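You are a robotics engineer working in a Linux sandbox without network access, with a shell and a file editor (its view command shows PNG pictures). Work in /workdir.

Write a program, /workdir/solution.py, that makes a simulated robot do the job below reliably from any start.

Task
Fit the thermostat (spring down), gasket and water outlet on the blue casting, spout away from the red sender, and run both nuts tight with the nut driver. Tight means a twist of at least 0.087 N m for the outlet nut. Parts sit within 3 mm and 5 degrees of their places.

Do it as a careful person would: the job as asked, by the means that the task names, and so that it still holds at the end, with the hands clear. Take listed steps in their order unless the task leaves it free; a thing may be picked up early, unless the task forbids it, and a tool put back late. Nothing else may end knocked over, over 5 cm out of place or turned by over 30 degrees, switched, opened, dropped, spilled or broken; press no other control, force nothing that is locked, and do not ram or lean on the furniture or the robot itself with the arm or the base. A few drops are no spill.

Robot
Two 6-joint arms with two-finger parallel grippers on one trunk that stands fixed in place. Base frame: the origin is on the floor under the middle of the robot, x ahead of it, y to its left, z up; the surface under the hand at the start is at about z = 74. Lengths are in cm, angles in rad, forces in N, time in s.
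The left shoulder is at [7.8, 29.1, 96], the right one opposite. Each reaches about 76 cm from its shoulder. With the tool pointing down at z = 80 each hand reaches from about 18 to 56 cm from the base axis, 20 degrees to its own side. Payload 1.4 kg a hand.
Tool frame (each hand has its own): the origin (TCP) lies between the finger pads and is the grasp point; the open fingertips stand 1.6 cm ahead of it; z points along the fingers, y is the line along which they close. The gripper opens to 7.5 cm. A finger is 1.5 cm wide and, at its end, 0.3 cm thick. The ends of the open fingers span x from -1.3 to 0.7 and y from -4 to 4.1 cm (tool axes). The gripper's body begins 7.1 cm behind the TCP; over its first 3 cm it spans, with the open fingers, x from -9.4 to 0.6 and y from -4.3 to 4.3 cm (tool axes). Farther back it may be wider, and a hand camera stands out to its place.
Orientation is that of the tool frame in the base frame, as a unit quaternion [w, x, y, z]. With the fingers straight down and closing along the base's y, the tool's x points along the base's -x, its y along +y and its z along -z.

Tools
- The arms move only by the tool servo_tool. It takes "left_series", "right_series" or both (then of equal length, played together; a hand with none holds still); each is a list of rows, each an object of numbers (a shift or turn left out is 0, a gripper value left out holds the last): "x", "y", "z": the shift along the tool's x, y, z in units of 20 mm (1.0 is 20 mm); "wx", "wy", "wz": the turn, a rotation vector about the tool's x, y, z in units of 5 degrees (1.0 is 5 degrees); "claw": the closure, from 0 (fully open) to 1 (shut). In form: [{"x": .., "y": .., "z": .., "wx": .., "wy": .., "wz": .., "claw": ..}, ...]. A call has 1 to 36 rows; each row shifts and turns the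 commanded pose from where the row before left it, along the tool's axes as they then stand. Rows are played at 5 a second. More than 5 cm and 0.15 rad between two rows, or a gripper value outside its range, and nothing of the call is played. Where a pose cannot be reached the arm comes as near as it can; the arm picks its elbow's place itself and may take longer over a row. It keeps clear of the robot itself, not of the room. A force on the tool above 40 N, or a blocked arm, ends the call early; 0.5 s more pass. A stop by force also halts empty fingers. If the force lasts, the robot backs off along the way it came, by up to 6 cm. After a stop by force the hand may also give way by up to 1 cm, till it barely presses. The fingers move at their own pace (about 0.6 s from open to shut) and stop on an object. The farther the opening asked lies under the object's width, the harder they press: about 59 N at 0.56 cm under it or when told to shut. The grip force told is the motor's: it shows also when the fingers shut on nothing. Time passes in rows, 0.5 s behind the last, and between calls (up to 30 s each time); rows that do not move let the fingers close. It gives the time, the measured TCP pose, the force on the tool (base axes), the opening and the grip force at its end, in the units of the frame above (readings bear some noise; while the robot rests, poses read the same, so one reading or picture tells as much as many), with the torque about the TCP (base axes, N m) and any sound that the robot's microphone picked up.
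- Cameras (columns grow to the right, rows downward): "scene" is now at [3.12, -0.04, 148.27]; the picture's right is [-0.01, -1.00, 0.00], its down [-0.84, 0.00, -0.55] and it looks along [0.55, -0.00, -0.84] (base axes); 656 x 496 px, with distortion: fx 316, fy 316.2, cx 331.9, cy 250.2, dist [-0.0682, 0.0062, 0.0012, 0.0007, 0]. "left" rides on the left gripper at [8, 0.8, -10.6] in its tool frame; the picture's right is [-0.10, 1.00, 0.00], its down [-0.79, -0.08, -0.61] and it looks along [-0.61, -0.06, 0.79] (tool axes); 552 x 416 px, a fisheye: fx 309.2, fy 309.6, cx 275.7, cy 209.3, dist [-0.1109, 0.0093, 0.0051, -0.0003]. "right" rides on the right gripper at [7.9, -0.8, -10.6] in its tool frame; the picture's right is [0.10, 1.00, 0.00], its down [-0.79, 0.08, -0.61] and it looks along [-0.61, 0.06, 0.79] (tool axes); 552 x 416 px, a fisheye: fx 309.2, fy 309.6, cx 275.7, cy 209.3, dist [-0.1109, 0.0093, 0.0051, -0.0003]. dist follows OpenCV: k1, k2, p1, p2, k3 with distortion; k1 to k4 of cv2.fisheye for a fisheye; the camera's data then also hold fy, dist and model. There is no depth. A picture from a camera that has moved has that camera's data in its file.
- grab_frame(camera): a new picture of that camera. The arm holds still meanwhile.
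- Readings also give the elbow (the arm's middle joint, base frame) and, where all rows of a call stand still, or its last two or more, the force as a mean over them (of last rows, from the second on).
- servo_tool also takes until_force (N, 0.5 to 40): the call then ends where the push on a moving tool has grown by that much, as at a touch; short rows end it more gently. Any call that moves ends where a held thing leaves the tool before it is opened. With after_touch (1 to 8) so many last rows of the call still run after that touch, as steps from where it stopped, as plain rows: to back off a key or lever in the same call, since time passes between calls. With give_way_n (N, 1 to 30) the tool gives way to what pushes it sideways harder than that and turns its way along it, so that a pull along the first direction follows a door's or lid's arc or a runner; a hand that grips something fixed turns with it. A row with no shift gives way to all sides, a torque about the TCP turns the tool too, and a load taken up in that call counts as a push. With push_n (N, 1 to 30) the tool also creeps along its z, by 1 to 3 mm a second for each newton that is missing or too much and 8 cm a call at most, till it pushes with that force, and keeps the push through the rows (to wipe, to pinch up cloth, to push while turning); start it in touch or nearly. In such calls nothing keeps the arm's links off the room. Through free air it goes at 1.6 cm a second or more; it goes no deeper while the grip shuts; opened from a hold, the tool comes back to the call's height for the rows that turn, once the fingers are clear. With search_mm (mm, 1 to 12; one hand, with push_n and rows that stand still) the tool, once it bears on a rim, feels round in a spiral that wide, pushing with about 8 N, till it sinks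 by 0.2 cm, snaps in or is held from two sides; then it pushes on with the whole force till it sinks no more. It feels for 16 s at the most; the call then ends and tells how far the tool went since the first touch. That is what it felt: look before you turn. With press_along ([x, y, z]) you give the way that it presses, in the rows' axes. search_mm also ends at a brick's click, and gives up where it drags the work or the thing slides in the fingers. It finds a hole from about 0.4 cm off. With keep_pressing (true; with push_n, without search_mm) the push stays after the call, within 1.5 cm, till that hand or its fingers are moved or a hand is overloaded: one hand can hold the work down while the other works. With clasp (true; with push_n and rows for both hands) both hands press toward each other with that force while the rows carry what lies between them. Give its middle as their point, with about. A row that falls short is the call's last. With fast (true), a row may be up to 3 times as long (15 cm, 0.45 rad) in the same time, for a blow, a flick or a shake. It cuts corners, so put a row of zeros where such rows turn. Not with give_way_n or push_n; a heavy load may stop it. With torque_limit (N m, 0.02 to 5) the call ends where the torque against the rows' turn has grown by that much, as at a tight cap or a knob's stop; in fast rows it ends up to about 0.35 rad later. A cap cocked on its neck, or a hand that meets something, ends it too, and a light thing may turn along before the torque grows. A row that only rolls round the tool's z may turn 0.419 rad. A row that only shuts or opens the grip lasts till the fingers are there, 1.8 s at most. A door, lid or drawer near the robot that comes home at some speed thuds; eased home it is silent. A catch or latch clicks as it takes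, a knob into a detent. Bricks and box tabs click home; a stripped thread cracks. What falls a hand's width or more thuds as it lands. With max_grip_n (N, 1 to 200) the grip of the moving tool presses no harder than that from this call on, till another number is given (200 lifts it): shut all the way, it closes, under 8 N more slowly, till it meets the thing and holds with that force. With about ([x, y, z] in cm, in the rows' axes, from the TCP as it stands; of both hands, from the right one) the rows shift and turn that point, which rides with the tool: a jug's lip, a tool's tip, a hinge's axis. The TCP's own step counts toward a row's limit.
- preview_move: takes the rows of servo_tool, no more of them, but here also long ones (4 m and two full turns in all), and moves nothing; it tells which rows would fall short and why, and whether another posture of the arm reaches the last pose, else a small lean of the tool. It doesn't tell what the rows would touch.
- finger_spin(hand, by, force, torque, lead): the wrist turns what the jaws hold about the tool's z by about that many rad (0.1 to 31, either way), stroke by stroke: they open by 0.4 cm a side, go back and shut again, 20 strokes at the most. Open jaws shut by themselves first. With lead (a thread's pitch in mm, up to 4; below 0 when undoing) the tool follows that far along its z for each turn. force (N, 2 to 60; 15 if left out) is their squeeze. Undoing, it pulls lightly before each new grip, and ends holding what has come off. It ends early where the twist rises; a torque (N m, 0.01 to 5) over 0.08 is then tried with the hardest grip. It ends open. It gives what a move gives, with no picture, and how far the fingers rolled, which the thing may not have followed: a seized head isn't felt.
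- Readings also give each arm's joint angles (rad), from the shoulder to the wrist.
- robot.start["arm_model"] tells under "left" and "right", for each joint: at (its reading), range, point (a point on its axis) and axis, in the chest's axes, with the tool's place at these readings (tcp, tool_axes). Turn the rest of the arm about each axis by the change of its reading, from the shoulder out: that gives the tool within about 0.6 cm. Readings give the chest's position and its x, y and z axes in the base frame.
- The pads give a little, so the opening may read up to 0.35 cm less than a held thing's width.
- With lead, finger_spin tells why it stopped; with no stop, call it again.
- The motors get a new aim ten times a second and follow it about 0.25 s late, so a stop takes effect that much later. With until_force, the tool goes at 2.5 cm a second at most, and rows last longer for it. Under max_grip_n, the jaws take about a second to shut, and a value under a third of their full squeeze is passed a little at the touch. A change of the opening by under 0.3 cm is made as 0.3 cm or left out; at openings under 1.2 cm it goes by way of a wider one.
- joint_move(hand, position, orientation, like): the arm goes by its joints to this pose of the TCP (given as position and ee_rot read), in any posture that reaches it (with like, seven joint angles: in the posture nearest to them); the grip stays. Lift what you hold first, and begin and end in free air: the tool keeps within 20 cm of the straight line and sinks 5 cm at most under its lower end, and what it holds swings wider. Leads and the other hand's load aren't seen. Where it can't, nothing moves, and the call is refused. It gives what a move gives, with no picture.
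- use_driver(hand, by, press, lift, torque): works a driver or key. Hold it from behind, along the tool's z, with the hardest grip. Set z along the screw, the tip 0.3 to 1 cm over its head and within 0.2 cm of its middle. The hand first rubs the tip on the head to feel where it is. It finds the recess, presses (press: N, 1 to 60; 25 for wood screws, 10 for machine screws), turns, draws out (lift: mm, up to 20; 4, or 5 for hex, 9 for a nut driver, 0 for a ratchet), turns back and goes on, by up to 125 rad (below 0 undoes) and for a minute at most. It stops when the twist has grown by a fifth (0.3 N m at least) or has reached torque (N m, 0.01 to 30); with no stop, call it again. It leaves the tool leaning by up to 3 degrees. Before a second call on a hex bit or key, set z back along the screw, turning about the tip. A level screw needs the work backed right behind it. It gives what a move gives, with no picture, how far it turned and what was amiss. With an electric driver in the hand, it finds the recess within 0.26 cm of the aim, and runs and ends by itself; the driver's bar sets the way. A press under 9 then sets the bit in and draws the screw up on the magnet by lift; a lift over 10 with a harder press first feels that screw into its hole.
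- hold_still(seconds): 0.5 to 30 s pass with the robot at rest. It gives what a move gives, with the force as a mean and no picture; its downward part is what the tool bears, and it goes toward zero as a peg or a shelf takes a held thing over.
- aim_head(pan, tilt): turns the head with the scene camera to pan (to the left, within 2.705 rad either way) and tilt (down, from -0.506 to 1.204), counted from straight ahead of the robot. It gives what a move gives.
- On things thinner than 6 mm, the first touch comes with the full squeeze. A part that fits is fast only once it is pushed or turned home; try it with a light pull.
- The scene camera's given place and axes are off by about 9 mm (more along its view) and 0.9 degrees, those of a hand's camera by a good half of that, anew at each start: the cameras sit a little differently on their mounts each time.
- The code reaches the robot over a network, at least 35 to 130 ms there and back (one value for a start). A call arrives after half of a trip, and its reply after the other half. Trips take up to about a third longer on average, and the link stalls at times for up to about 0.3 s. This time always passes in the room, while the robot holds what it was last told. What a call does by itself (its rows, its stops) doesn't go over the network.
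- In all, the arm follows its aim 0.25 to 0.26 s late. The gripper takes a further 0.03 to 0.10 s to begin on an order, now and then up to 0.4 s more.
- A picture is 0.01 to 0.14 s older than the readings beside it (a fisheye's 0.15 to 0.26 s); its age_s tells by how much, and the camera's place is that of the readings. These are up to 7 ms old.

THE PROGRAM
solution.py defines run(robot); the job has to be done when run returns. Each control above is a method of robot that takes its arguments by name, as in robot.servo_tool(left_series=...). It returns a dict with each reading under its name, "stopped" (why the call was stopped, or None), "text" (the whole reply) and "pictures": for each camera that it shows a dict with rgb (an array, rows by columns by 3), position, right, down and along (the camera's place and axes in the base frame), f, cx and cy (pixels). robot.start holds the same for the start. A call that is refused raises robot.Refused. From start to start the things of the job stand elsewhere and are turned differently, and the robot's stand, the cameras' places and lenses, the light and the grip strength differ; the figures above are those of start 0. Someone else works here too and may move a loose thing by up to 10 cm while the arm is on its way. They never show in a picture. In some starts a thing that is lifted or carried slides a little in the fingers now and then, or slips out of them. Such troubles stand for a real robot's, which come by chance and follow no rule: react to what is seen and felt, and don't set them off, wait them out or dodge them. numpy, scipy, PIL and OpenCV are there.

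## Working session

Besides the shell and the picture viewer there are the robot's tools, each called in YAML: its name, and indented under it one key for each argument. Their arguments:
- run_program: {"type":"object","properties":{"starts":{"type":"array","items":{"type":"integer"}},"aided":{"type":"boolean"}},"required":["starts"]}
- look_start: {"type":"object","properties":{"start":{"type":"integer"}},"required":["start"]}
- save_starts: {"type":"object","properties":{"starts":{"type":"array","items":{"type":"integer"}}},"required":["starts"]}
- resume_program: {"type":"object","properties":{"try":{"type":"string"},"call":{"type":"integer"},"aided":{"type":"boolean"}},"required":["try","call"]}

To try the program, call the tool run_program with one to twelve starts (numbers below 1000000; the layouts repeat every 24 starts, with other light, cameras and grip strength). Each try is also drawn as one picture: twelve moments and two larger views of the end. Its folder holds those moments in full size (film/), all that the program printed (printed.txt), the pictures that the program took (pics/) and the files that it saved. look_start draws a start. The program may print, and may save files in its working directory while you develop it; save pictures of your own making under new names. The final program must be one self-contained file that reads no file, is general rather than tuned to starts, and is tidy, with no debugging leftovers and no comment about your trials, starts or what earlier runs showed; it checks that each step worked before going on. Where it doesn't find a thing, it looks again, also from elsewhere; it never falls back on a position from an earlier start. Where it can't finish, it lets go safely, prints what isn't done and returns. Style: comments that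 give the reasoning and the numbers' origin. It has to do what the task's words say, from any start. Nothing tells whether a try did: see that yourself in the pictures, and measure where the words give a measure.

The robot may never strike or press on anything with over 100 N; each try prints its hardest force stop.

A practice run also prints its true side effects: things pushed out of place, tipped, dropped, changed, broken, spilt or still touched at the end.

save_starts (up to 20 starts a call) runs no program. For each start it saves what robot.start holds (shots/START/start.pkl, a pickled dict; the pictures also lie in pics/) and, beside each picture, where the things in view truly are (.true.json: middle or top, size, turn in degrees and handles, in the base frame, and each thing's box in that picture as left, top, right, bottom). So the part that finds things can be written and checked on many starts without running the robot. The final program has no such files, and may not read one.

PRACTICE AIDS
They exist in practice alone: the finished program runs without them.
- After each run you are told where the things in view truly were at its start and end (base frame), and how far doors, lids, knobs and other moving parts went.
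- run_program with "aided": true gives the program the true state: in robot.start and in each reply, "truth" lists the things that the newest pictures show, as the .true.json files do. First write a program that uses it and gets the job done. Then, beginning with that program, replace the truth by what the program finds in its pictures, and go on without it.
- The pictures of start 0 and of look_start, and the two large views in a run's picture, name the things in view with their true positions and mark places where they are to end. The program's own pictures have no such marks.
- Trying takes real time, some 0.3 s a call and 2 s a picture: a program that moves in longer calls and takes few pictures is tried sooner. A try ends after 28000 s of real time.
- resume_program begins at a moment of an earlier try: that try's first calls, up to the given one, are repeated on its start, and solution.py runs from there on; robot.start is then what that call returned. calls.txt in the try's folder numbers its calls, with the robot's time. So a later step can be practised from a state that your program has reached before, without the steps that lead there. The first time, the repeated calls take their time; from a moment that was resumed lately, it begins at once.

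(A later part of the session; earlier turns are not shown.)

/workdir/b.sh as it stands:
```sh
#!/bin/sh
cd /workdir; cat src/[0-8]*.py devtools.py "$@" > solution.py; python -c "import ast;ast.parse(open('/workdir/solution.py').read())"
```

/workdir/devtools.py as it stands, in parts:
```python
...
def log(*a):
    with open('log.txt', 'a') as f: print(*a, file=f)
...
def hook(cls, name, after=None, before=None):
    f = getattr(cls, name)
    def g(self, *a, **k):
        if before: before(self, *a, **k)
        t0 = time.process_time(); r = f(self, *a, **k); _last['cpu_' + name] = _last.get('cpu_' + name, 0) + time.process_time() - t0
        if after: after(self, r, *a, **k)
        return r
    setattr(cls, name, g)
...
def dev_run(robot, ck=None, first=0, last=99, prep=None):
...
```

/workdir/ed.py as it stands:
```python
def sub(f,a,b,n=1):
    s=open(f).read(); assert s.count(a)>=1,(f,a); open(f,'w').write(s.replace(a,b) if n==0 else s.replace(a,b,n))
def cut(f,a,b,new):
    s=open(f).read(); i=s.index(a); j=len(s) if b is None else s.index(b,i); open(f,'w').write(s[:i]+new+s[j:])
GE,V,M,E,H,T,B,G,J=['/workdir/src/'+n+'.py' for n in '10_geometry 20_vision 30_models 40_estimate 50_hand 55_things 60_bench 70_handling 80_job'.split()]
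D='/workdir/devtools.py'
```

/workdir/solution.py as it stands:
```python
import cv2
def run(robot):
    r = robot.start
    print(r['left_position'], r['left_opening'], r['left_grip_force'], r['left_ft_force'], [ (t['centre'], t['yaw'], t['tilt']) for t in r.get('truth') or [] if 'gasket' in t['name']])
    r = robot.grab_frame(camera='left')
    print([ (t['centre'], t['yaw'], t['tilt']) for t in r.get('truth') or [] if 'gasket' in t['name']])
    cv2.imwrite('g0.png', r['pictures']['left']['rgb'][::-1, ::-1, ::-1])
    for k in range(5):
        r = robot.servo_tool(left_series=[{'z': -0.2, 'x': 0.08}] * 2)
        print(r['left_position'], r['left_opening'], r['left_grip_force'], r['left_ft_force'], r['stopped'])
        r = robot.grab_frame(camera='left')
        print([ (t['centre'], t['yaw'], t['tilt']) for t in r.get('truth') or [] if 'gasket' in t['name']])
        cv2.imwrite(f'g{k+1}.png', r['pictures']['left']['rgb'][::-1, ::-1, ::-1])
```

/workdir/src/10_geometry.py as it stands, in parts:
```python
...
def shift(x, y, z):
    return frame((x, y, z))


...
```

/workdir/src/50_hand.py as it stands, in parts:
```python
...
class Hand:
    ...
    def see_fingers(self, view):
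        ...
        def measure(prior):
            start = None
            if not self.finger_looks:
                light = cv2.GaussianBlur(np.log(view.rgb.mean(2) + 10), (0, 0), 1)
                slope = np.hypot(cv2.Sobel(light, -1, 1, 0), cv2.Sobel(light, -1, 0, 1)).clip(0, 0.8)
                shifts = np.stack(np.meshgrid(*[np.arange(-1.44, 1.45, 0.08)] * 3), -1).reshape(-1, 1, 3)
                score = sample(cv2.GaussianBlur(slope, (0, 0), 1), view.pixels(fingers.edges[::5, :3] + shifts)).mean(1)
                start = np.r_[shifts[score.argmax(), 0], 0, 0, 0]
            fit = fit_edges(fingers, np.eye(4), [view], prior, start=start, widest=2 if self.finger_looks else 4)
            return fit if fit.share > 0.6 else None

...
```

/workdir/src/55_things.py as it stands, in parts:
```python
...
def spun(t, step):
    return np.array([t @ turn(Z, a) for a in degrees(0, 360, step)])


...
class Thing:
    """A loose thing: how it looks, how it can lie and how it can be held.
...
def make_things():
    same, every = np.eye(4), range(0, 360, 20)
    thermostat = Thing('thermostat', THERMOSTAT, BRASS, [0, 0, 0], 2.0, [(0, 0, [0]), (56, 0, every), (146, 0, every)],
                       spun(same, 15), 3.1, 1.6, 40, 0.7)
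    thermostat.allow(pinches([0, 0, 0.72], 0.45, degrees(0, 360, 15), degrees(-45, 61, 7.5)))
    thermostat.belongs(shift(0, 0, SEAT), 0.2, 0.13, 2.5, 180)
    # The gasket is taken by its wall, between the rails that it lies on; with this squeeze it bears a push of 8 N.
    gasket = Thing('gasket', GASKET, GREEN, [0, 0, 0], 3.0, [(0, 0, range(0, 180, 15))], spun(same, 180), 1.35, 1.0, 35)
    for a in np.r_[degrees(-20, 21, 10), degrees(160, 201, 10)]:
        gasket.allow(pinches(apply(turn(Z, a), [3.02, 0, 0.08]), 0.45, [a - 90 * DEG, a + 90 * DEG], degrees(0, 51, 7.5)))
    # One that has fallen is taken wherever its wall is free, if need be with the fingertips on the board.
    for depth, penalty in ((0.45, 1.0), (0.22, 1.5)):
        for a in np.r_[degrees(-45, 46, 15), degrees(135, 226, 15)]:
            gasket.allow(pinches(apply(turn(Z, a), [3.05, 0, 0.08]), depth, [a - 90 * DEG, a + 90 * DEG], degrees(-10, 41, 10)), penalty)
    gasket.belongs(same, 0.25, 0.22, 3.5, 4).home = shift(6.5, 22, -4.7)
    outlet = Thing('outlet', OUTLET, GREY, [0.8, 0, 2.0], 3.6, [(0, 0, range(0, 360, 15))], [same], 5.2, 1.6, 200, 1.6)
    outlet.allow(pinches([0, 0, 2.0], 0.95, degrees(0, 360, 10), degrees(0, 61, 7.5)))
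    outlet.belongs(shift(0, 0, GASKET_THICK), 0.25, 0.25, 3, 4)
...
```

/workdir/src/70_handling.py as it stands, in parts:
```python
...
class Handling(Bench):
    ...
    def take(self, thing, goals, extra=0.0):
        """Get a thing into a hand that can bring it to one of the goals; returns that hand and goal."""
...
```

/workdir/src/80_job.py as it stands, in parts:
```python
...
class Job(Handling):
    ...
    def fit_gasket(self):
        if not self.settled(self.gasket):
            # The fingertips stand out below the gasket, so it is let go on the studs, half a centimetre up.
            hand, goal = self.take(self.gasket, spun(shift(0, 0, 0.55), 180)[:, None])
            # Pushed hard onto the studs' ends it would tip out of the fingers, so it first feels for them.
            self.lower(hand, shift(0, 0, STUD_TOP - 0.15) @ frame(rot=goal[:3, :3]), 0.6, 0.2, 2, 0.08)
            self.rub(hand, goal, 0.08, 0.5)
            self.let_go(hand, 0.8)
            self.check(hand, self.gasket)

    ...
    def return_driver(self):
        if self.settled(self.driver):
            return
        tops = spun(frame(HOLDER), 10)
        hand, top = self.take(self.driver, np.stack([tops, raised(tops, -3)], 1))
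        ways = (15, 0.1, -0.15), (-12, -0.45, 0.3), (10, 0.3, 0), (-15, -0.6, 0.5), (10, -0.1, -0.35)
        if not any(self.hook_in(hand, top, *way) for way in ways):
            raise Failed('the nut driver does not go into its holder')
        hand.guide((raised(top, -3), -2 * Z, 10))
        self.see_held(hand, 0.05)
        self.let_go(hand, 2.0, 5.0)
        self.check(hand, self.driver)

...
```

View /workdir/v/gg.png

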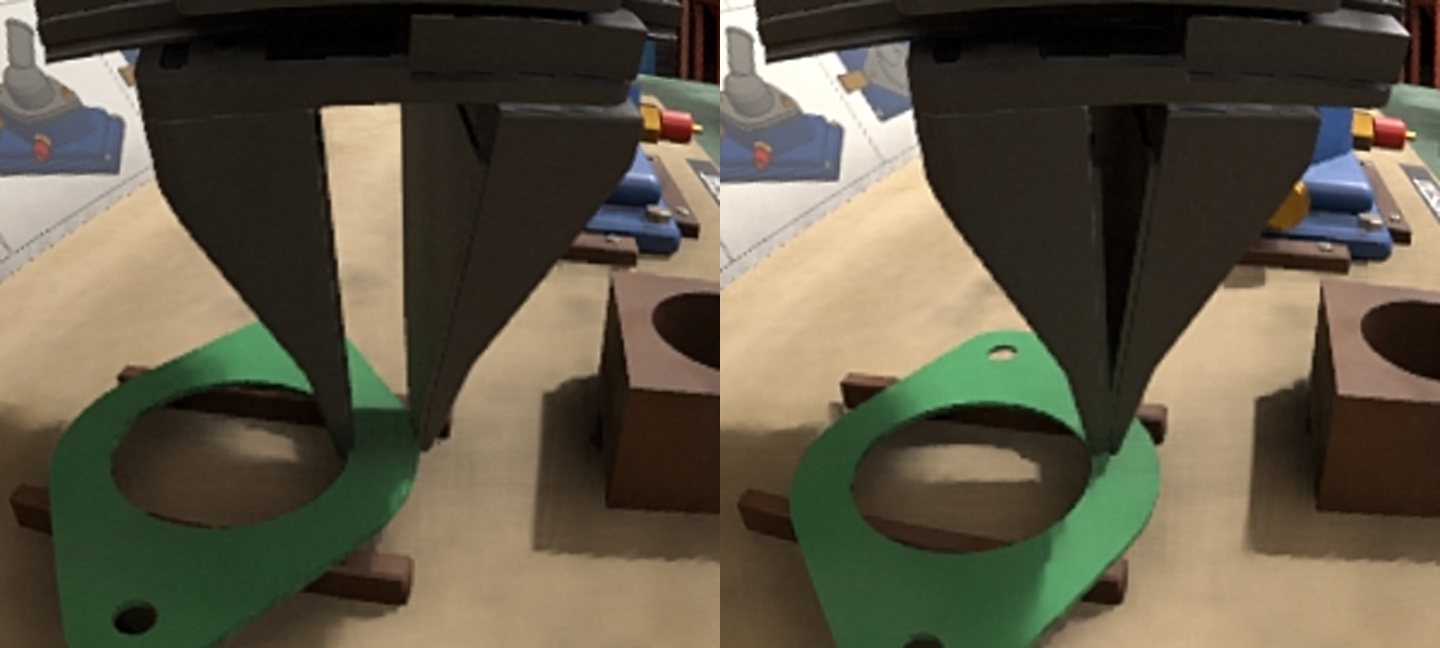

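```bash
cd /workdir && cat > xe2.py <<'E'
SQ, DZ = 20, 0.0
def run(robot):
    if DZ: robot.servo_tool(left_series=[{'z': DZ / 2 * .92, 'x': DZ / 2 * .39}, {}])
    r = robot.servo_tool(left_series=[{'claw': 1}] * 5, max_grip_n=SQ)
    print(r['left_position'], r['left_opening'], r['left_grip_force'])
    for k in range(4):
        r = robot.servo_tool(left_series=[{'z': -0.23, 'x': -0.1}] * 2)
        print(r['left_position'], r['left_opening'], r['left_grip_force'], r['left_ft_force'], r['stopped'])
E
cp xe2.py solution.py
```

```text
(no output)
```

resume_program:
  try: "037_start61"
  call: 56
  aided: true

```text
start 61: the program ran to its end; ended at 112 s after 5 calls; force stops 0; side effects: th gasket is still touched; picture: runs/041_start61/film.png
truly, at the start (base frame, cm): brass wax thermostat middle [37.0, 17.2, 75.8], turned 142.0 degrees; outlet gasket middle [56.0, 24.0, 76.4], turned -90.0 degrees; water outlet middle [56.4, -18.0, 79.2], turned -90.0 degrees; outlet nut middle [35.7, -16.5, 74.4], turned -121.0 degrees; outlet nut middle [37.5, -6.1, 74.4], turned -31.0 degrees; stubby nut driver middle [46.0, -27.0, 80.4], turned -90.0 degrees; water jacket casting middle [48.7, 3.0, 79.0], turned -90.0 degrees; thermostat parts board middle [54.5, 2.0, 76.2], turned -90.0 degrees
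truly, at the end (base frame, cm): brass wax thermostat middle [49.6, 2.0, 80.1], turned 128.0 degrees; outlet gasket middle [56.0, 24.0, 80.0], turned -90.0 degrees; water outlet middle [56.4, -18.0, 79.2], turned -90.0 degrees; outlet nut middle [35.7, -16.5, 74.4], turned -121.0 degrees; outlet nut middle [37.5, -6.1, 74.4], turned -31.0 degrees; water jacket casting middle [48.7, 3.0, 79.0], turned -90.0 degrees; thermostat parts board middle [54.5, 2.0, 76.2], turned -90.0 degrees; stubby nut driver middle [46.0, -27.0, 80.4], turned -90.0 degrees; thermostat leaflet middle [81.0, 2.0, 87.3], turned -90.0 degrees
[53.06, 23.28, 77.92] 1.29 16.2
[53.09, 23.28, 78.67] 1.26 16.5 [-0.1, 0.6, -3.1] None
[53.05, 23.16, 79.58] 1.26 16.1 [0.7, 0.9, -2.2] None
[53.03, 23.2, 80.67] 1.26 16.3 [0.7, 0.2, -3.1] None
[53.13, 23.23, 81.6] 1.26 15.9 [-0.4, 0.6, -2.4] None
```

```bash
cd /workdir && sed -i 's/^SQ, DZ.*/SQ, DZ = 35, 0.2/' xe2.py && cp xe2.py solution.py
```

```text
(no output)
```

resume_program:
  try: "037_start61"
  call: 56
  aided: true

```text
start 61: the program ran to its end; ended at 113 s after 6 calls; force stops 0; side effects: th gasket is still touched; picture: runs/042_start61/film.png
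truly, at the start (base frame, cm): brass wax thermostat middle [37.0, 17.2, 75.8], turned 142.0 degrees; outlet gasket middle [56.0, 24.0, 76.4], turned -90.0 degrees; water outlet middle [56.4, -18.0, 79.2], turned -90.0 degrees; outlet nut middle [35.7, -16.5, 74.4], turned -121.0 degrees; outlet nut middle [37.5, -6.1, 74.4], turned -31.0 degrees; stubby nut driver middle [46.0, -27.0, 80.4], turned -90.0 degrees; water jacket casting middle [48.7, 3.0, 79.0], turned -90.0 degrees; thermostat parts board middle [54.5, 2.0, 76.2], turned -90.0 degrees
truly, at the end (base frame, cm): brass wax thermostat middle [49.6, 2.0, 80.1], turned 128.0 degrees; outlet gasket middle [55.9, 24.0, 79.8], turned -90.0 degrees; water outlet middle [56.4, -18.0, 79.2], turned -90.0 degrees; outlet nut middle [35.7, -16.5, 74.4], turned -121.0 degrees; outlet nut middle [37.5, -6.1, 74.4], turned -31.0 degrees; water jacket casting middle [48.7, 3.0, 79.0], turned -90.0 degrees; thermostat parts board middle [54.5, 2.0, 76.2], turned -90.0 degrees; stubby nut driver middle [46.0, -27.0, 80.4], turned -90.0 degrees; thermostat leaflet middle [81.0, 2.0, 87.3], turned -90.0 degrees
[53.18, 23.27, 77.85] 1.26 31.8
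[53.13, 23.2, 78.43] 1.26 31.5 [0.5, 0.7, -2.3] None
[53.07, 23.19, 79.53] 1.22 30.7 [-0.6, -0.6, -3.8] None
[53.11, 23.26, 80.37] 1.22 30.8 [0.7, -0.4, -2.7] None
[53.01, 23.27, 81.48] 1.22 30.6 [2.0, -0.1, -3.0] None
```

```bash
cd /workdir && sed -i 's/^SQ, DZ.*/SQ, DZ = 35, 0.0/' xe2.py && cp xe2.py solution.py
```

```text
(no output)
```

resume_program:
  try: "037_start61"
  call: 56
  aided: true

```text
start 61: the program ran to its end; ended at 112 s after 5 calls; force stops 0; side effects: none; picture: runs/043_start61/film.png
truly, at the start (base frame, cm): brass wax thermostat middle [37.0, 17.2, 75.8], turned 142.0 degrees; outlet gasket middle [56.0, 24.0, 76.4], turned -90.0 degrees; water outlet middle [56.4, -18.0, 79.2], turned -90.0 degrees; outlet nut middle [35.7, -16.5, 74.4], turned -121.0 degrees; outlet nut middle [37.5, -6.1, 74.4], turned -31.0 degrees; stubby nut driver middle [46.0, -27.0, 80.4], turned -90.0 degrees; water jacket casting middle [48.7, 3.0, 79.0], turned -90.0 degrees; thermostat parts board middle [54.5, 2.0, 76.2], turned -90.0 degrees
truly, at the end (base frame, cm): brass wax thermostat middle [49.6, 2.0, 80.1], turned 128.0 degrees; outlet gasket middle [55.8, 24.0, 76.4], turned -88.0 degrees; water outlet middle [56.4, -18.0, 79.2], turned -90.0 degrees; outlet nut middle [35.7, -16.5, 74.4], turned -121.0 degrees; outlet nut middle [37.5, -6.1, 74.4], turned -31.0 degrees; water jacket casting middle [48.7, 3.0, 79.0], turned -90.0 degrees; thermostat parts board middle [54.5, 2.0, 76.2], turned -90.0 degrees; stubby nut driver middle [46.0, -27.0, 80.4], turned -90.0 degrees; thermostat leaflet middle [81.0, 2.0, 87.3], turned -90.0 degrees
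[53.14, 23.3, 78.04] 1.19 30.6
[53.03, 23.33, 78.72] 0.0 43.4 [3.9, 0.0, -0.1] stopped in row 2 (left hand): the held thing left the tool; the commanded pose is now the measured one
[53.09, 23.21, 79.49] 0.0 43.1 [-0.5, 0.7, -2.8] None
[52.98, 23.27, 80.52] 0.0 42.9 [0.2, -0.7, -2.5] None
[53.07, 23.3, 81.47] 0.0 43.7 [-0.3, 0.0, -2.4] None
```

```bash
cd /workdir && for d in 037_start63 033_start53 033_start34 030_start1 030_start5 030_start19 033_start33; do echo "#### $d"; grep -h -B5 -A4 "STOPPED" runs/$d/log.txt | grep -v "TEXT\|FAIL" | tail -9 | cut -c1-200; done
```

```text
#### 037_start63
== 5 tightening the left nut call 178 t=359 real 842
[178]  plan nut driver left pen 0.0 lean 55 q [-52.  60. -25. -92.  -7.  -2.] -> [-34.  22.  18. -82.  41.  40.] goal
[182]   look jump left [ 0.32  0.2  -0.22] 0.95
[182]  spot nut driver [ -3.54 -29.05  -5.5 ] y7 t0.3  true [ -3.5 -29.   -0.6] y0 t0
[182]  plan nut driver left pen 0.0 lean 55 q [-53.  59. -25. -92.  -1.   2.] -> [-34.  22.  18. -82.  41.  41.] goal
[192] STOPPED stopped in row 7 (left hand): the held thing left the tool; the commanded pose is now the measured one
[197]  FIND nut driver
[200]  spot nut driver [ -0.1  -25.43  -3.88] y50 t90.2  true [ -3.8 -22.2  -4.1] y140 t90
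#### 033_start53
--
[213]   held [0.03 4.61 1.56] y24 t0.7 m 0.83 0.85 dg [ 0.01 -0.03 -0.03] F [-5.1  1.5  1. ]  true [0.  4.6 6.4] y22 t1
[213]  hook_in True
[300]  drive 74 [0.1  0.07 0.11 0.07 0.08 0.08 0.03 0.05 0.05 0.07 0.29 0.61] open 2.68 2.74 2.82
[304]  lifted [1.42 4.18 3.9 ] y39 t1.8 F [-0.4  0.3 -4.4]
[305]   held [1.52 4.24 3.87] y40 t2.0 m 0.43 0.45 0.45 dg [ 0.13 -0.03 -0.02] F [-0.4  0.3 -4.4]  true [2.1 4.  7.4] y-22 t16
[306] STOPPED stopped in row 6 (left hand): the held thing left the tool; the commanded pose is now the measured one
[309]  FIND nut driver
[311]  spot nut driver [ 3.03  4.89 -3.82] y-68 t94.3  true [ 7.2  7.2 -3. ] y-176 t105
#### 033_start34
[274]   held [-0.79 -4.78  4.88] y69 t14.3 m 0.86 0.85 dg [ 0.02  0.04 -0.  ] F [-0.4 -0.2  1.2]  true [-2.  -4.9  9.6] y75 t14
[276]   held [-0.38 -4.77  3.18] y69 t14.8 m 0.83 0.86 dg [-0.    0.01  0.  ] F [-5.5  5.5  0.5]  true [-1.7 -4.9  7.9] y75 t15
[280]   held [ 0.03 -4.6   1.58] y70 t0.5 m 0.81 0.81 dg [-0.01  0.04  0.01] F [-3.7  1.9  1.7]  true [-0.1 -4.6  6.4] y75 t1
[280]  hook_in True
[364]  drive 72 [0.11 0.11 0.08 0.06 0.1  0.09 0.08 0.07 0.1  0.12 0.22 0.73] open 2.69 2.75 2.81
[368] STOPPED stopped in row 5 (left hand): the held thing left the tool; the commanded pose is now the measured one
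[371]  FIND nut driver
[373]  spot nut driver [ 12.07 -13.96  -4.07] y95 t88.9  true [  7.3 -14.5  -4.1] y6 t90
#### 030_start1
== 5 tightening the left nut call 147 t=302 real 546
[147]  plan nut driver right pen 0.0 lean 44 q [   5.   12.   49. -110.   -2.   -3.] -> [ 35.  42. -20. -62.  31.  35.] goal
[149]   look jump right [0.13 0.26 0.02] 0.91
[149]  spot nut driver [ -3.57 -29.    -5.52] y-12 t0.2  true [ -3.5 -29.   -0.6] y-2 t0
[149]  plan nut driver right pen 0.0 lean 45 q [   9.   13.   48. -108.  -14.  -15.] -> [ 35.  42. -20. -62.  30.  36.] goal
[160] STOPPED stopped in row 6 (right hand): the held thing left the tool; the commanded pose is now the measured one
[161]  RECOVER the right arm was stopped: stopped in row 6 (right hand): the held thing left the tool; the commanded pose is now the measured one
[165]  FIND nut driver
[167]  spot nut driver [ -3.51 -28.97  -5.5 ] y-19 t0.3  true [ -3.5 -29.   -0.6] y-18 t0
#### 030_start5
[86]  check gasket [-0.01 -0.01  0.03] y-0 t0.4 m 0.98  true [0.  0.  0.1] y0 t0
== 2 the outlet call 86 t=163 real 264
[86]  plan outlet left pen 0.0 lean 45 q [-14.  61. -26. -75. -29. -32.] -> [-39.  45. -12. -46.  43.  75.] goal
[88]  spot outlet [13.98  2.3  -5.56] y-96 t0.1  true [13.9  0.9 -1.8] y-95 t0
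[88]  plan outlet left pen 0.0 lean 45 q [-14.  61. -26. -75. -29. -32.] -> [-39.  45. -12. -46.  43.  75.] goal
[97] STOPPED stopped in row 7 (left hand): the held thing left the tool; the commanded pose is now the measured one
[98]  RECOVER the left arm was stopped: stopped in row 7 (left hand): the held thing left the tool; the commanded pose is now the measured one
[102]  FIND outlet
[104]  spot outlet [14.6   1.62 -5.52] y-81 t0.2  true [14.9  0.3 -1.8] y-80 t0
#### 030_start19
[141]  plan nut left pen 1.2 lean 40 q [ -16.   22.   60. -119.    9.   12.] -> [-25.  28.  19. -84.  10.  13.] goal
[151]   held [-11.25  15.57  -2.12] y0 t1.3 m 0.78 0.79 dg [-0.03 -0.01 -0.05] F [ 0.1  1.9 -3.9]  true [-11.3  15.6  -2.1] y18 t1
[151]  pick nut True 1.02
[153]   held [0.06 4.3  4.84] y-10 t0.3 m 0.78 0.80 dg [ 0.   -0.    0.01] F [-4.2  2.4  0. ]  true [0.  4.4 4.8] y9 t1
[155]   held [-0.11  4.49  2.55] y-10 t0.4 m 0.77 0.76 dg [-0.    0.01 -0.01] F [-1.3  0.   2.4]  true [-0.2  4.5  2.6] y9 t1
[158] STOPPED stopped in row 5 (left hand): the held thing left the tool; the commanded pose is now the measured one
[159]  RECOVER the left arm was stopped: stopped in row 5 (left hand): the held thing left the tool; the commanded pose is now the measured one
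[163]  FIND nut
[165]  spot nut None  true [0.1 4.6 1.9] y-6 t0 [ -3.3 -23.5  -5.1] y65 t0
#### 033_start33
[152]  check nut [-0.03  4.55  1.94] y20 t0.6 m 0.98  true [0.  4.6 1.9] y-40 t0
== 4 starting the right nut call 152 t=330 real 644
[152]  plan nut right pen 5.1 lean 16 q [ 23.  30.  31. -76.  -5. -17.] -> [ 41.  31.  29. -76.   2.   5.] STOP [-16.    -8.    -6.49] y-45 t90.0
[155]  spot nut [-10.54 -18.5   -6.49] y-85 t90.0  true [-10.5 -18.4  -6.5] y-175 t90
[155]  plan nut right pen 5.1 lean 16 q [ 23.  30.  31. -76.  -4. -17.] -> [ 41.  31.  29. -76.   2.   5.] STOP [-16.    -8.    -6.49] y-45 t90.0
[161] STOPPED stopped in row 3 (right hand): the held thing left the tool; the commanded pose is now the measured one
[166]  plan nut right pen 5.5 lean 16 q [ 23.  30.  32. -77.  -4. -16.] -> [ 41.  31.  30. -76.   2.   5.] STOP [-16.    -8.    -6.49] y-45 t90.0
[168]  spot nut [-10.55 -17.46  -6.49] y-93 t90.0  true [-10.5 -17.4  -6.5] y178 t90
```

```bash
cd /workdir && python3 - <<'E'
from ed import *
sub(T,"""    # The gasket is taken by its wall, between the rails that it lies on; with this squeeze it bears a push of 8 N.
    gasket = Thing('gasket', GASKET, GREEN, [0, 0, 0], 3.0, [(0, 0, range(0, 180, 15))], spun(same, 180), 1.35, 1.0, 35)""",
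"""    # The gasket is taken by its wall, between the rails that hold it 0.8 cm above the board. Its thin edge sinks into
    # the pads, and a hard squeeze near their tips would push it out of them.
    gasket = Thing('gasket', GASKET, GREEN, [0, 0, 0], 3.0, [(0, 0, range(0, 180, 15))], spun(same, 180), 1.35, 1.0, 22)""")
sub(T,"[3.02, 0, 0.08]), 0.45, [a - 90","[3.02, 0, 0.08]), 0.62, [a - 90")
sub(J,"""so it is let go on the studs, half a centimetre up.
            hand, goal = self.take(self.gasket, spun(shift(0, 0, 0.55), 180)[:, None])""","""so it is let go on the studs, that far above the face.
            hand, goal = self.take(self.gasket, spun(shift(0, 0, 0.68), 180)[:, None])""")
sub(H,"""                light = cv2.GaussianBlur(np.log(view.rgb.mean(2) + 10), (0, 0), 1)
                slope = np.hypot(cv2.Sobel(light, -1, 1, 0), cv2.Sobel(light, -1, 0, 1)).clip(0, 0.8)
""","""                slope = np.linalg.norm(view.slopes, axis=2).clip(0, 0.8)
""")
sub(J,"ways = (15, 0.1, -0.15), (-12, -0.45, 0.3), (10, 0.3, 0), (-15, -0.6, 0.5), (10, -0.1, -0.35)",
      "ways = (15, 0.1, -0.15), (-12, -0.45, 0.3), (10, -0.1, -0.35), (10, 0.3, 0), (-15, -0.6, 0.5)")
E
cat > xe.py <<'E'
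def run(robot):
    hook(Handling, 'close_on', lambda s, r, h, t, g: log('  closed', t.name, h.opening))
    dev_run(robot, last=2)
E
./b.sh xe.py
```

```text
(no output)
```

run_program:
  starts: [20,4,5,24,25,28,30,33,53,9,61,65]
  aided: true

```text
start 20: the program ran to its end; ended at 201 s after 95 calls; force stops 0; side effects: none; picture: runs/044_start20/film.png
truly, at the start (base frame, cm): brass wax thermostat middle [36.6, 10.5, 75.8], turned 115.0 degrees; outlet gasket middle [56.0, 19.0, 76.4], turned -90.0 degrees; water outlet middle [53.6, -19.7, 79.2], turned 73.0 degrees; outlet nut middle [44.7, -14.3, 75.9], turned -132.0 degrees; outlet nut middle [39.0, -1.2, 74.5], turned 91.0 degrees; stubby nut driver middle [46.0, -32.0, 80.4], turned -90.0 degrees; water jacket casting middle [48.6, -2.0, 79.0], turned -90.0 degrees; thermostat parts board middle [54.5, -3.0, 76.2], turned -90.0 degrees
truly, at the end (base frame, cm): brass wax thermostat middle [49.6, -3.1, 80.1], turned 104.0 degrees; outlet gasket middle [49.4, -3.0, 81.1], turned -90.0 degrees; water outlet middle [53.6, -19.7, 79.2], turned 73.0 degrees; outlet nut middle [44.7, -14.3, 75.9], turned -132.0 degrees; outlet nut middle [39.0, -1.2, 74.5], turned 91.0 degrees; water jacket casting middle [48.7, -2.0, 79.0], turned -90.0 degrees; thermostat parts board middle [54.5, -3.0, 76.2], turned -90.0 degrees; stubby nut driver middle [46.0, -32.0, 80.4], turned -90.0 degrees; thermostat leaflet middle [81.1, -1.7, 87.3], turned -90.0 degrees
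Trying again, since the right arm was stopped: stopped in row 10 (right hand): the held thing left the tool; the commanded pose is now the measured one.
DONE

start 4: the program ran to its end; ended at 151 s after 74 calls; force stops 0; side effects: none; picture: runs/044_start4/film.png
truly, at the start (base frame, cm): brass wax thermostat middle [40.5, 35.3, 75.9], turned 43.0 degrees; outlet gasket middle [61.0, 34.0, 76.4], turned -90.0 degrees; water outlet middle [56.5, -6.5, 79.2], turned -19.0 degrees; outlet nut middle [43.5, 25.6, 74.5], turned 90.0 degrees; stubby nut driver middle [51.0, -17.0, 80.4], turned -90.0 degrees; water jacket casting middle [53.7, 13.0, 79.0], turned -90.0 degrees; thermostat parts board middle [59.5, 12.0, 76.2], turned -90.0 degrees
truly, at the end (base frame, cm): brass wax thermostat middle [54.5, 12.0, 80.1], turned -77.0 degrees; outlet gasket middle [54.5, 12.0, 81.1], turned -89.0 degrees; water outlet middle [56.5, -6.5, 79.2], turned -19.0 degrees; outlet nut middle [45.6, 16.8, 75.9], turned -9.0 degrees; water jacket casting middle [53.7, 13.0, 79.0], turned -90.0 degrees; thermostat parts board middle [59.5, 12.0, 76.2], turned -90.0 degrees; stubby nut driver middle [51.0, -17.0, 80.4], turned -90.0 degrees; thermostat leaflet middle [86.0, 12.0, 87.3], turned -90.0 degrees
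DONE

start 5: the program ran to its end; ended at 218 s after 115 calls; force stops 0; side effects: none; picture: runs/044_start5/film.png
truly, at the start (base frame, cm): brass wax thermostat middle [37.2, 9.3, 75.8], turned 2.0 degrees; outlet gasket middle [56.0, 29.0, 76.4], turned -90.0 degrees; water outlet middle [63.4, 7.9, 79.2], turned 174.0 degrees; outlet nut middle [40.0, 18.3, 75.9], turned -30.0 degrees; outlet nut middle [39.8, -1.1, 75.9], turned 134.0 degrees; stubby nut driver middle [46.0, -22.0, 80.4], turned -90.0 degrees; water jacket casting middle [48.7, 8.0, 79.0], turned -90.0 degrees; thermostat parts board middle [54.5, 7.0, 76.2], turned -90.0 degrees
truly, at the end (base frame, cm): brass wax thermostat middle [49.5, 6.9, 80.1], turned 5.0 degrees; outlet gasket middle [49.5, 6.9, 81.1], turned -90.0 degrees; water outlet middle [63.4, 7.9, 79.2], turned 174.0 degrees; outlet nut middle [40.0, 18.3, 75.9], turned -30.0 degrees; outlet nut middle [39.8, -1.1, 75.9], turned 134.0 degrees; water jacket casting middle [48.7, 8.0, 79.0], turned -90.0 degrees; thermostat parts board middle [54.5, 7.0, 76.2], turned -90.0 degrees; thermostat leaflet middle [81.0, 7.0, 87.3], turned -90.0 degrees; stubby nut driver middle [46.0, -22.0, 80.4], turned -90.0 degrees
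Trying again, since the left arm was stopped: stopped in row 14 (left hand): the held thing left the tool; the commanded pose is now the measured one.
DONE

start 24: the program ran to its end; ended at 151 s after 72 calls; force stops 0; side effects: none; picture: runs/044_start24/film.png
truly, at the start (base frame, cm): brass wax thermostat middle [42.0, 14.5, 75.8], turned -161.0 degrees; outlet gasket middle [61.0, 34.0, 76.4], turned -90.0 degrees; water outlet middle [61.4, -8.0, 79.2], turned -90.0 degrees; outlet nut middle [42.5, -4.1, 74.4], turned -63.0 degrees; outlet nut middle [46.8, -15.0, 75.9], turned 66.0 degrees; water jacket casting middle [53.7, 13.0, 79.0], turned -90.0 degrees; thermostat parts board middle [59.5, 12.0, 76.2], turned -90.0 degrees; stubby nut driver middle [51.0, -17.0, 80.4], turned -90.0 degrees
truly, at the end (base frame, cm): brass wax thermostat middle [54.6, 12.0, 80.1], turned -145.0 degrees; outlet gasket middle [54.5, 11.9, 81.1], turned -90.0 degrees; water outlet middle [61.4, -8.0, 79.2], turned -90.0 degrees; outlet nut middle [42.5, -4.1, 74.4], turned -63.0 degrees; outlet nut middle [46.8, -15.0, 75.9], turned 66.0 degrees; water jacket casting middle [53.7, 13.0, 79.0], turned -90.0 degrees; thermostat parts board middle [59.5, 12.0, 76.2], turned -90.0 degrees; stubby nut driver middle [51.0, -17.0, 80.4], turned -90.0 degrees; thermostat leaflet middle [86.0, 12.0, 87.3], turned -90.0 degrees
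DONE

start 25: the program ran to its end; ended at 165 s after 73 calls; force stops 0; side effects: none; picture: runs/044_start25/film.png
truly, at the start (base frame, cm): brass wax thermostat middle [35.1, -0.3, 75.9], turned -2.0 degrees; outlet gasket middle [56.0, 24.0, 76.4], turned -90.0 degrees; water outlet middle [62.8, 5.7, 79.2], turned -14.0 degrees; outlet nut middle [37.5, -21.1, 74.4], turned -41.0 degrees; outlet nut middle [40.3, -24.9, 75.9], turned -156.0 degrees; stubby nut driver middle [46.0, -27.0, 80.4], turned -90.0 degrees; water jacket casting middle [48.7, 3.0, 79.0], turned -90.0 degrees; thermostat parts board middle [54.5, 2.0, 76.2], turned -90.0 degrees
truly, at the end (base frame, cm): brass wax thermostat middle [49.6, 2.0, 80.1], turned -135.0 degrees; outlet gasket middle [49.6, 2.0, 81.1], turned -90.0 degrees; water outlet middle [62.8, 5.7, 79.2], turned -14.0 degrees; outlet nut middle [37.5, -21.1, 74.4], turned -41.0 degrees; outlet nut middle [40.3, -24.9, 75.9], turned -156.0 degrees; water jacket casting middle [48.7, 3.0, 79.0], turned -90.0 degrees; thermostat parts board middle [54.5, 2.0, 76.2], turned -90.0 degrees; stubby nut driver middle [46.0, -27.0, 80.4], turned -90.0 degrees; thermostat leaflet middle [81.0, 2.0, 87.3], turned -90.0 degrees
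DONE

start 28: the program ran to its end; ended at 190 s after 89 calls; force stops 0; side effects: none; picture: runs/044_start28/film.png
truly, at the start (base frame, cm): brass wax thermostat middle [40.5, 35.3, 75.9], turned 43.0 degrees; outlet gasket middle [61.0, 34.0, 76.4], turned -90.0 degrees; water outlet middle [56.5, -6.5, 79.2], turned -19.0 degrees; outlet nut middle [45.6, 16.8, 75.9], turned -9.0 degrees; outlet nut middle [43.5, 25.6, 74.5], turned 90.0 degrees; stubby nut driver middle [51.0, -17.0, 80.4], turned -90.0 degrees; water jacket casting middle [53.7, 13.0, 79.0], turned -90.0 degrees; thermostat parts board middle [59.5, 12.0, 76.2], turned -90.0 degrees
truly, at the end (base frame, cm): brass wax thermostat middle [54.6, 12.0, 80.1], turned -88.0 degrees; outlet gasket middle [54.5, 11.9, 81.1], turned -90.0 degrees; water outlet middle [56.5, -6.5, 79.2], turned -19.0 degrees; outlet nut middle [45.6, 16.8, 75.9], turned -9.0 degrees; water jacket casting middle [53.7, 13.0, 79.0], turned -90.0 degrees; thermostat parts board middle [59.5, 12.0, 76.2], turned -90.0 degrees; stubby nut driver middle [51.0, -17.0, 80.4], turned -90.0 degrees; thermostat leaflet middle [86.0, 12.0, 87.3], turned -90.0 degrees
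DONE

start 30: the program ran to its end; ended at 159 s after 80 calls; force stops 0; side effects: none; picture: runs/044_start30/film.png
truly, at the start (base frame, cm): brass wax thermostat middle [44.2, 27.1, 77.3], turned 158.0 degrees; outlet gasket middle [56.0, 24.0, 76.4], turned -90.0 degrees; water outlet middle [60.3, -18.6, 79.2], turned -134.0 degrees; outlet nut middle [41.9, -22.1, 75.9], turned -3.0 degrees; outlet nut middle [40.0, 6.3, 75.9], turned 93.0 degrees; stubby nut driver middle [46.0, -27.0, 80.4], turned -90.0 degrees; water jacket casting middle [48.7, 3.0, 79.0], turned -90.0 degrees; thermostat parts board middle [54.5, 2.0, 76.2], turned -90.0 degrees
truly, at the end (base frame, cm): brass wax thermostat middle [49.5, 1.9, 80.1], turned 133.0 degrees; outlet gasket middle [49.5, 1.9, 81.1], turned -90.0 degrees; water outlet middle [60.3, -18.6, 79.2], turned -134.0 degrees; outlet nut middle [41.9, -22.1, 75.9], turned -3.0 degrees; outlet nut middle [40.0, 6.3, 75.9], turned 93.0 degrees; water jacket casting middle [48.7, 3.0, 79.0], turned -90.0 degrees; thermostat parts board middle [54.5, 2.0, 76.2], turned -90.0 degrees; stubby nut driver middle [46.0, -27.0, 80.4], turned -90.0 degrees; thermostat leaflet middle [81.0, 2.0, 87.3], turned -90.0 degrees
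DONE

start 33: the program ran to its end; ended at 163 s after 79 calls; force stops 0; side effects: none; picture: runs/044_start33/film.png
truly, at the start (base frame, cm): brass wax thermostat middle [38.1, 8.2, 75.8], turned -93.0 degrees; outlet gasket middle [56.0, 24.0, 76.4], turned -90.0 degrees; water outlet middle [57.7, -15.4, 79.2], turned 66.0 degrees; outlet nut middle [39.0, -16.4, 74.5], turned 95.0 degrees; outlet nut middle [35.6, -11.1, 74.4], turned -144.0 degrees; stubby nut driver middle [46.0, -27.0, 80.4], turned -90.0 degrees; water jacket casting middle [48.7, 3.0, 79.0], turned -90.0 degrees; thermostat parts board middle [54.5, 2.0, 76.2], turned -90.0 degrees
truly, at the end (base frame, cm): brass wax thermostat middle [49.6, 2.0, 80.1], turned -100.0 degrees; outlet gasket middle [49.5, 1.9, 81.1], turned -90.0 degrees; water outlet middle [57.7, -15.4, 79.2], turned 66.0 degrees; outlet nut middle [39.0, -16.4, 74.5], turned 95.0 degrees; outlet nut middle [35.6, -11.1, 74.4], turned -144.0 degrees; water jacket casting middle [48.7, 3.0, 79.0], turned -90.0 degrees; thermostat parts board middle [54.5, 2.0, 76.2], turned -90.0 degrees; stubby nut driver middle [46.0, -27.0, 80.4], turned -90.0 degrees; thermostat leaflet middle [81.0, 2.0, 87.3], turned -90.0 degrees
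DONE

start 53: the program ran to its end; ended at 189 s after 95 calls; force stops 0; side effects: none; picture: runs/044_start53/film.png
truly, at the start (base frame, cm): brass wax thermostat middle [37.2, 9.3, 75.8], turned 2.0 degrees; outlet gasket middle [56.0, 29.0, 76.4], turned -90.0 degrees; water outlet middle [63.4, 7.9, 79.2], turned 174.0 degrees; outlet nut middle [40.0, 18.3, 75.9], turned -30.0 degrees; outlet nut middle [39.8, -1.1, 75.9], turned 134.0 degrees; stubby nut driver middle [46.0, -22.0, 80.4], turned -90.0 degrees; water jacket casting middle [48.7, 8.0, 79.0], turned -90.0 degrees; thermostat parts board middle [54.5, 7.0, 76.2], turned -90.0 degrees
truly, at the end (base frame, cm): brass wax thermostat middle [49.5, 7.1, 80.1], turned 115.0 degrees; outlet gasket middle [49.5, 6.9, 81.1], turned -90.0 degrees; water outlet middle [63.4, 7.9, 79.2], turned 174.0 degrees; outlet nut middle [39.8, -1.1, 75.9], turned 134.0 degrees; water jacket casting middle [48.7, 8.0, 79.0], turned -90.0 degrees; thermostat parts board middle [54.5, 7.0, 76.2], turned -90.0 degrees; stubby nut driver middle [46.0, -22.0, 80.4], turned -90.0 degrees; thermostat leaflet middle [81.0, 7.0, 87.3], turned -90.0 degrees
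Trying again, since the left arm was stopped: stopped in row 4 (left hand): the held thing left the tool; the commanded pose is now the measured one.
DONE

start 9: the program ran to its end; ended at 181 s after 93 calls; force stops 0; side effects: none; picture: runs/044_start9/film.png
truly, at the start (base frame, cm): brass wax thermostat middle [38.1, 8.2, 75.8], turned -93.0 degrees; outlet gasket middle [56.0, 24.0, 76.4], turned -90.0 degrees; water outlet middle [57.7, -15.4, 79.2], turned 66.0 degrees; outlet nut middle [39.0, -16.4, 74.5], turned 95.0 degrees; outlet nut middle [35.6, -11.1, 74.4], turned -144.0 degrees; stubby nut driver middle [46.0, -27.0, 80.4], turned -90.0 degrees; water jacket casting middle [48.7, 3.0, 79.0], turned -90.0 degrees; thermostat parts board middle [54.5, 2.0, 76.2], turned -90.0 degrees
truly, at the end (base frame, cm): brass wax thermostat middle [49.6, 2.0, 80.1], turned -100.0 degrees; outlet gasket middle [49.5, 1.9, 81.1], turned -90.0 degrees; water outlet middle [57.7, -15.4, 79.2], turned 66.0 degrees; outlet nut middle [39.0, -16.4, 74.5], turned 95.0 degrees; outlet nut middle [35.6, -11.1, 74.4], turned -144.0 degrees; water jacket casting middle [48.7, 3.0, 79.0], turned -90.0 degrees; thermostat parts board middle [54.5, 2.0, 76.2], turned -90.0 degrees; stubby nut driver middle [46.0, -27.0, 80.4], turned -90.0 degrees; thermostat leaflet middle [81.0, 2.0, 87.3], turned -90.0 degrees
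Trying again, since the left arm was stopped: stopped in row 7 (left hand): the held thing left the tool; the commanded pose is now the measured one.
DONE

start 61: the program ran to its end; ended at 149 s after 72 calls; force stops 0; side effects: none; picture: runs/044_start61/film.png
truly, at the start (base frame, cm): brass wax thermostat middle [37.0, 17.2, 75.8], turned 142.0 degrees; outlet gasket middle [56.0, 24.0, 76.4], turned -90.0 degrees; water outlet middle [56.4, -18.0, 79.2], turned -90.0 degrees; outlet nut middle [35.7, -16.5, 74.4], turned -121.0 degrees; outlet nut middle [37.5, -6.1, 74.4], turned -31.0 degrees; stubby nut driver middle [46.0, -27.0, 80.4], turned -90.0 degrees; water jacket casting middle [48.7, 3.0, 79.0], turned -90.0 degrees; thermostat parts board middle [54.5, 2.0, 76.2], turned -90.0 degrees
truly, at the end (base frame, cm): brass wax thermostat middle [49.6, 2.0, 80.1], turned 142.0 degrees; outlet gasket middle [49.5, 1.9, 81.1], turned -90.0 degrees; water outlet middle [56.4, -18.0, 79.2], turned -90.0 degrees; outlet nut middle [35.7, -16.5, 74.4], turned -121.0 degrees; outlet nut middle [37.5, -6.1, 74.4], turned -31.0 degrees; water jacket casting middle [48.7, 3.0, 79.0], turned -90.0 degrees; thermostat parts board middle [54.5, 2.0, 76.2], turned -90.0 degrees; stubby nut driver middle [46.0, -27.0, 80.4], turned -90.0 degrees; thermostat leaflet middle [81.0, 2.0, 87.3], turned -90.0 degrees
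DONE

start 65: the program ran to its end; ended at 149 s after 73 calls; force stops 0; side effects: none; picture: runs/044_start65/film.png
truly, at the start (base frame, cm): brass wax thermostat middle [46.9, 21.3, 77.3], turned 104.0 degrees; outlet gasket middle [56.0, 19.0, 76.4], turned -90.0 degrees; water outlet middle [57.8, -23.3, 79.2], turned 144.0 degrees; outlet nut middle [36.0, -24.3, 74.4], turned 104.0 degrees; outlet nut middle [38.6, -2.9, 74.4], turned -25.0 degrees; water jacket casting middle [48.6, -2.0, 79.0], turned -90.0 degrees; stubby nut driver middle [46.0, -32.0, 80.4], turned -90.0 degrees; thermostat parts board middle [54.5, -3.0, 76.2], turned -90.0 degrees
truly, at the end (base frame, cm): brass wax thermostat middle [49.6, -3.1, 80.1], turned 95.0 degrees; outlet gasket middle [49.5, -3.1, 81.1], turned -90.0 degrees; water outlet middle [57.8, -23.3, 79.2], turned 144.0 degrees; outlet nut middle [36.0, -24.3, 74.4], turned 104.0 degrees; outlet nut middle [38.6, -2.9, 74.4], turned -25.0 degrees; water jacket casting middle [48.6, -2.0, 79.0], turned -90.0 degrees; thermostat parts board middle [54.5, -3.0, 76.2], turned -90.0 degrees; stubby nut driver middle [46.0, -32.0, 80.4], turned -90.0 degrees; thermostat leaflet middle [81.0, -3.0, 87.3], turned -89.0 degrees
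DONE
```

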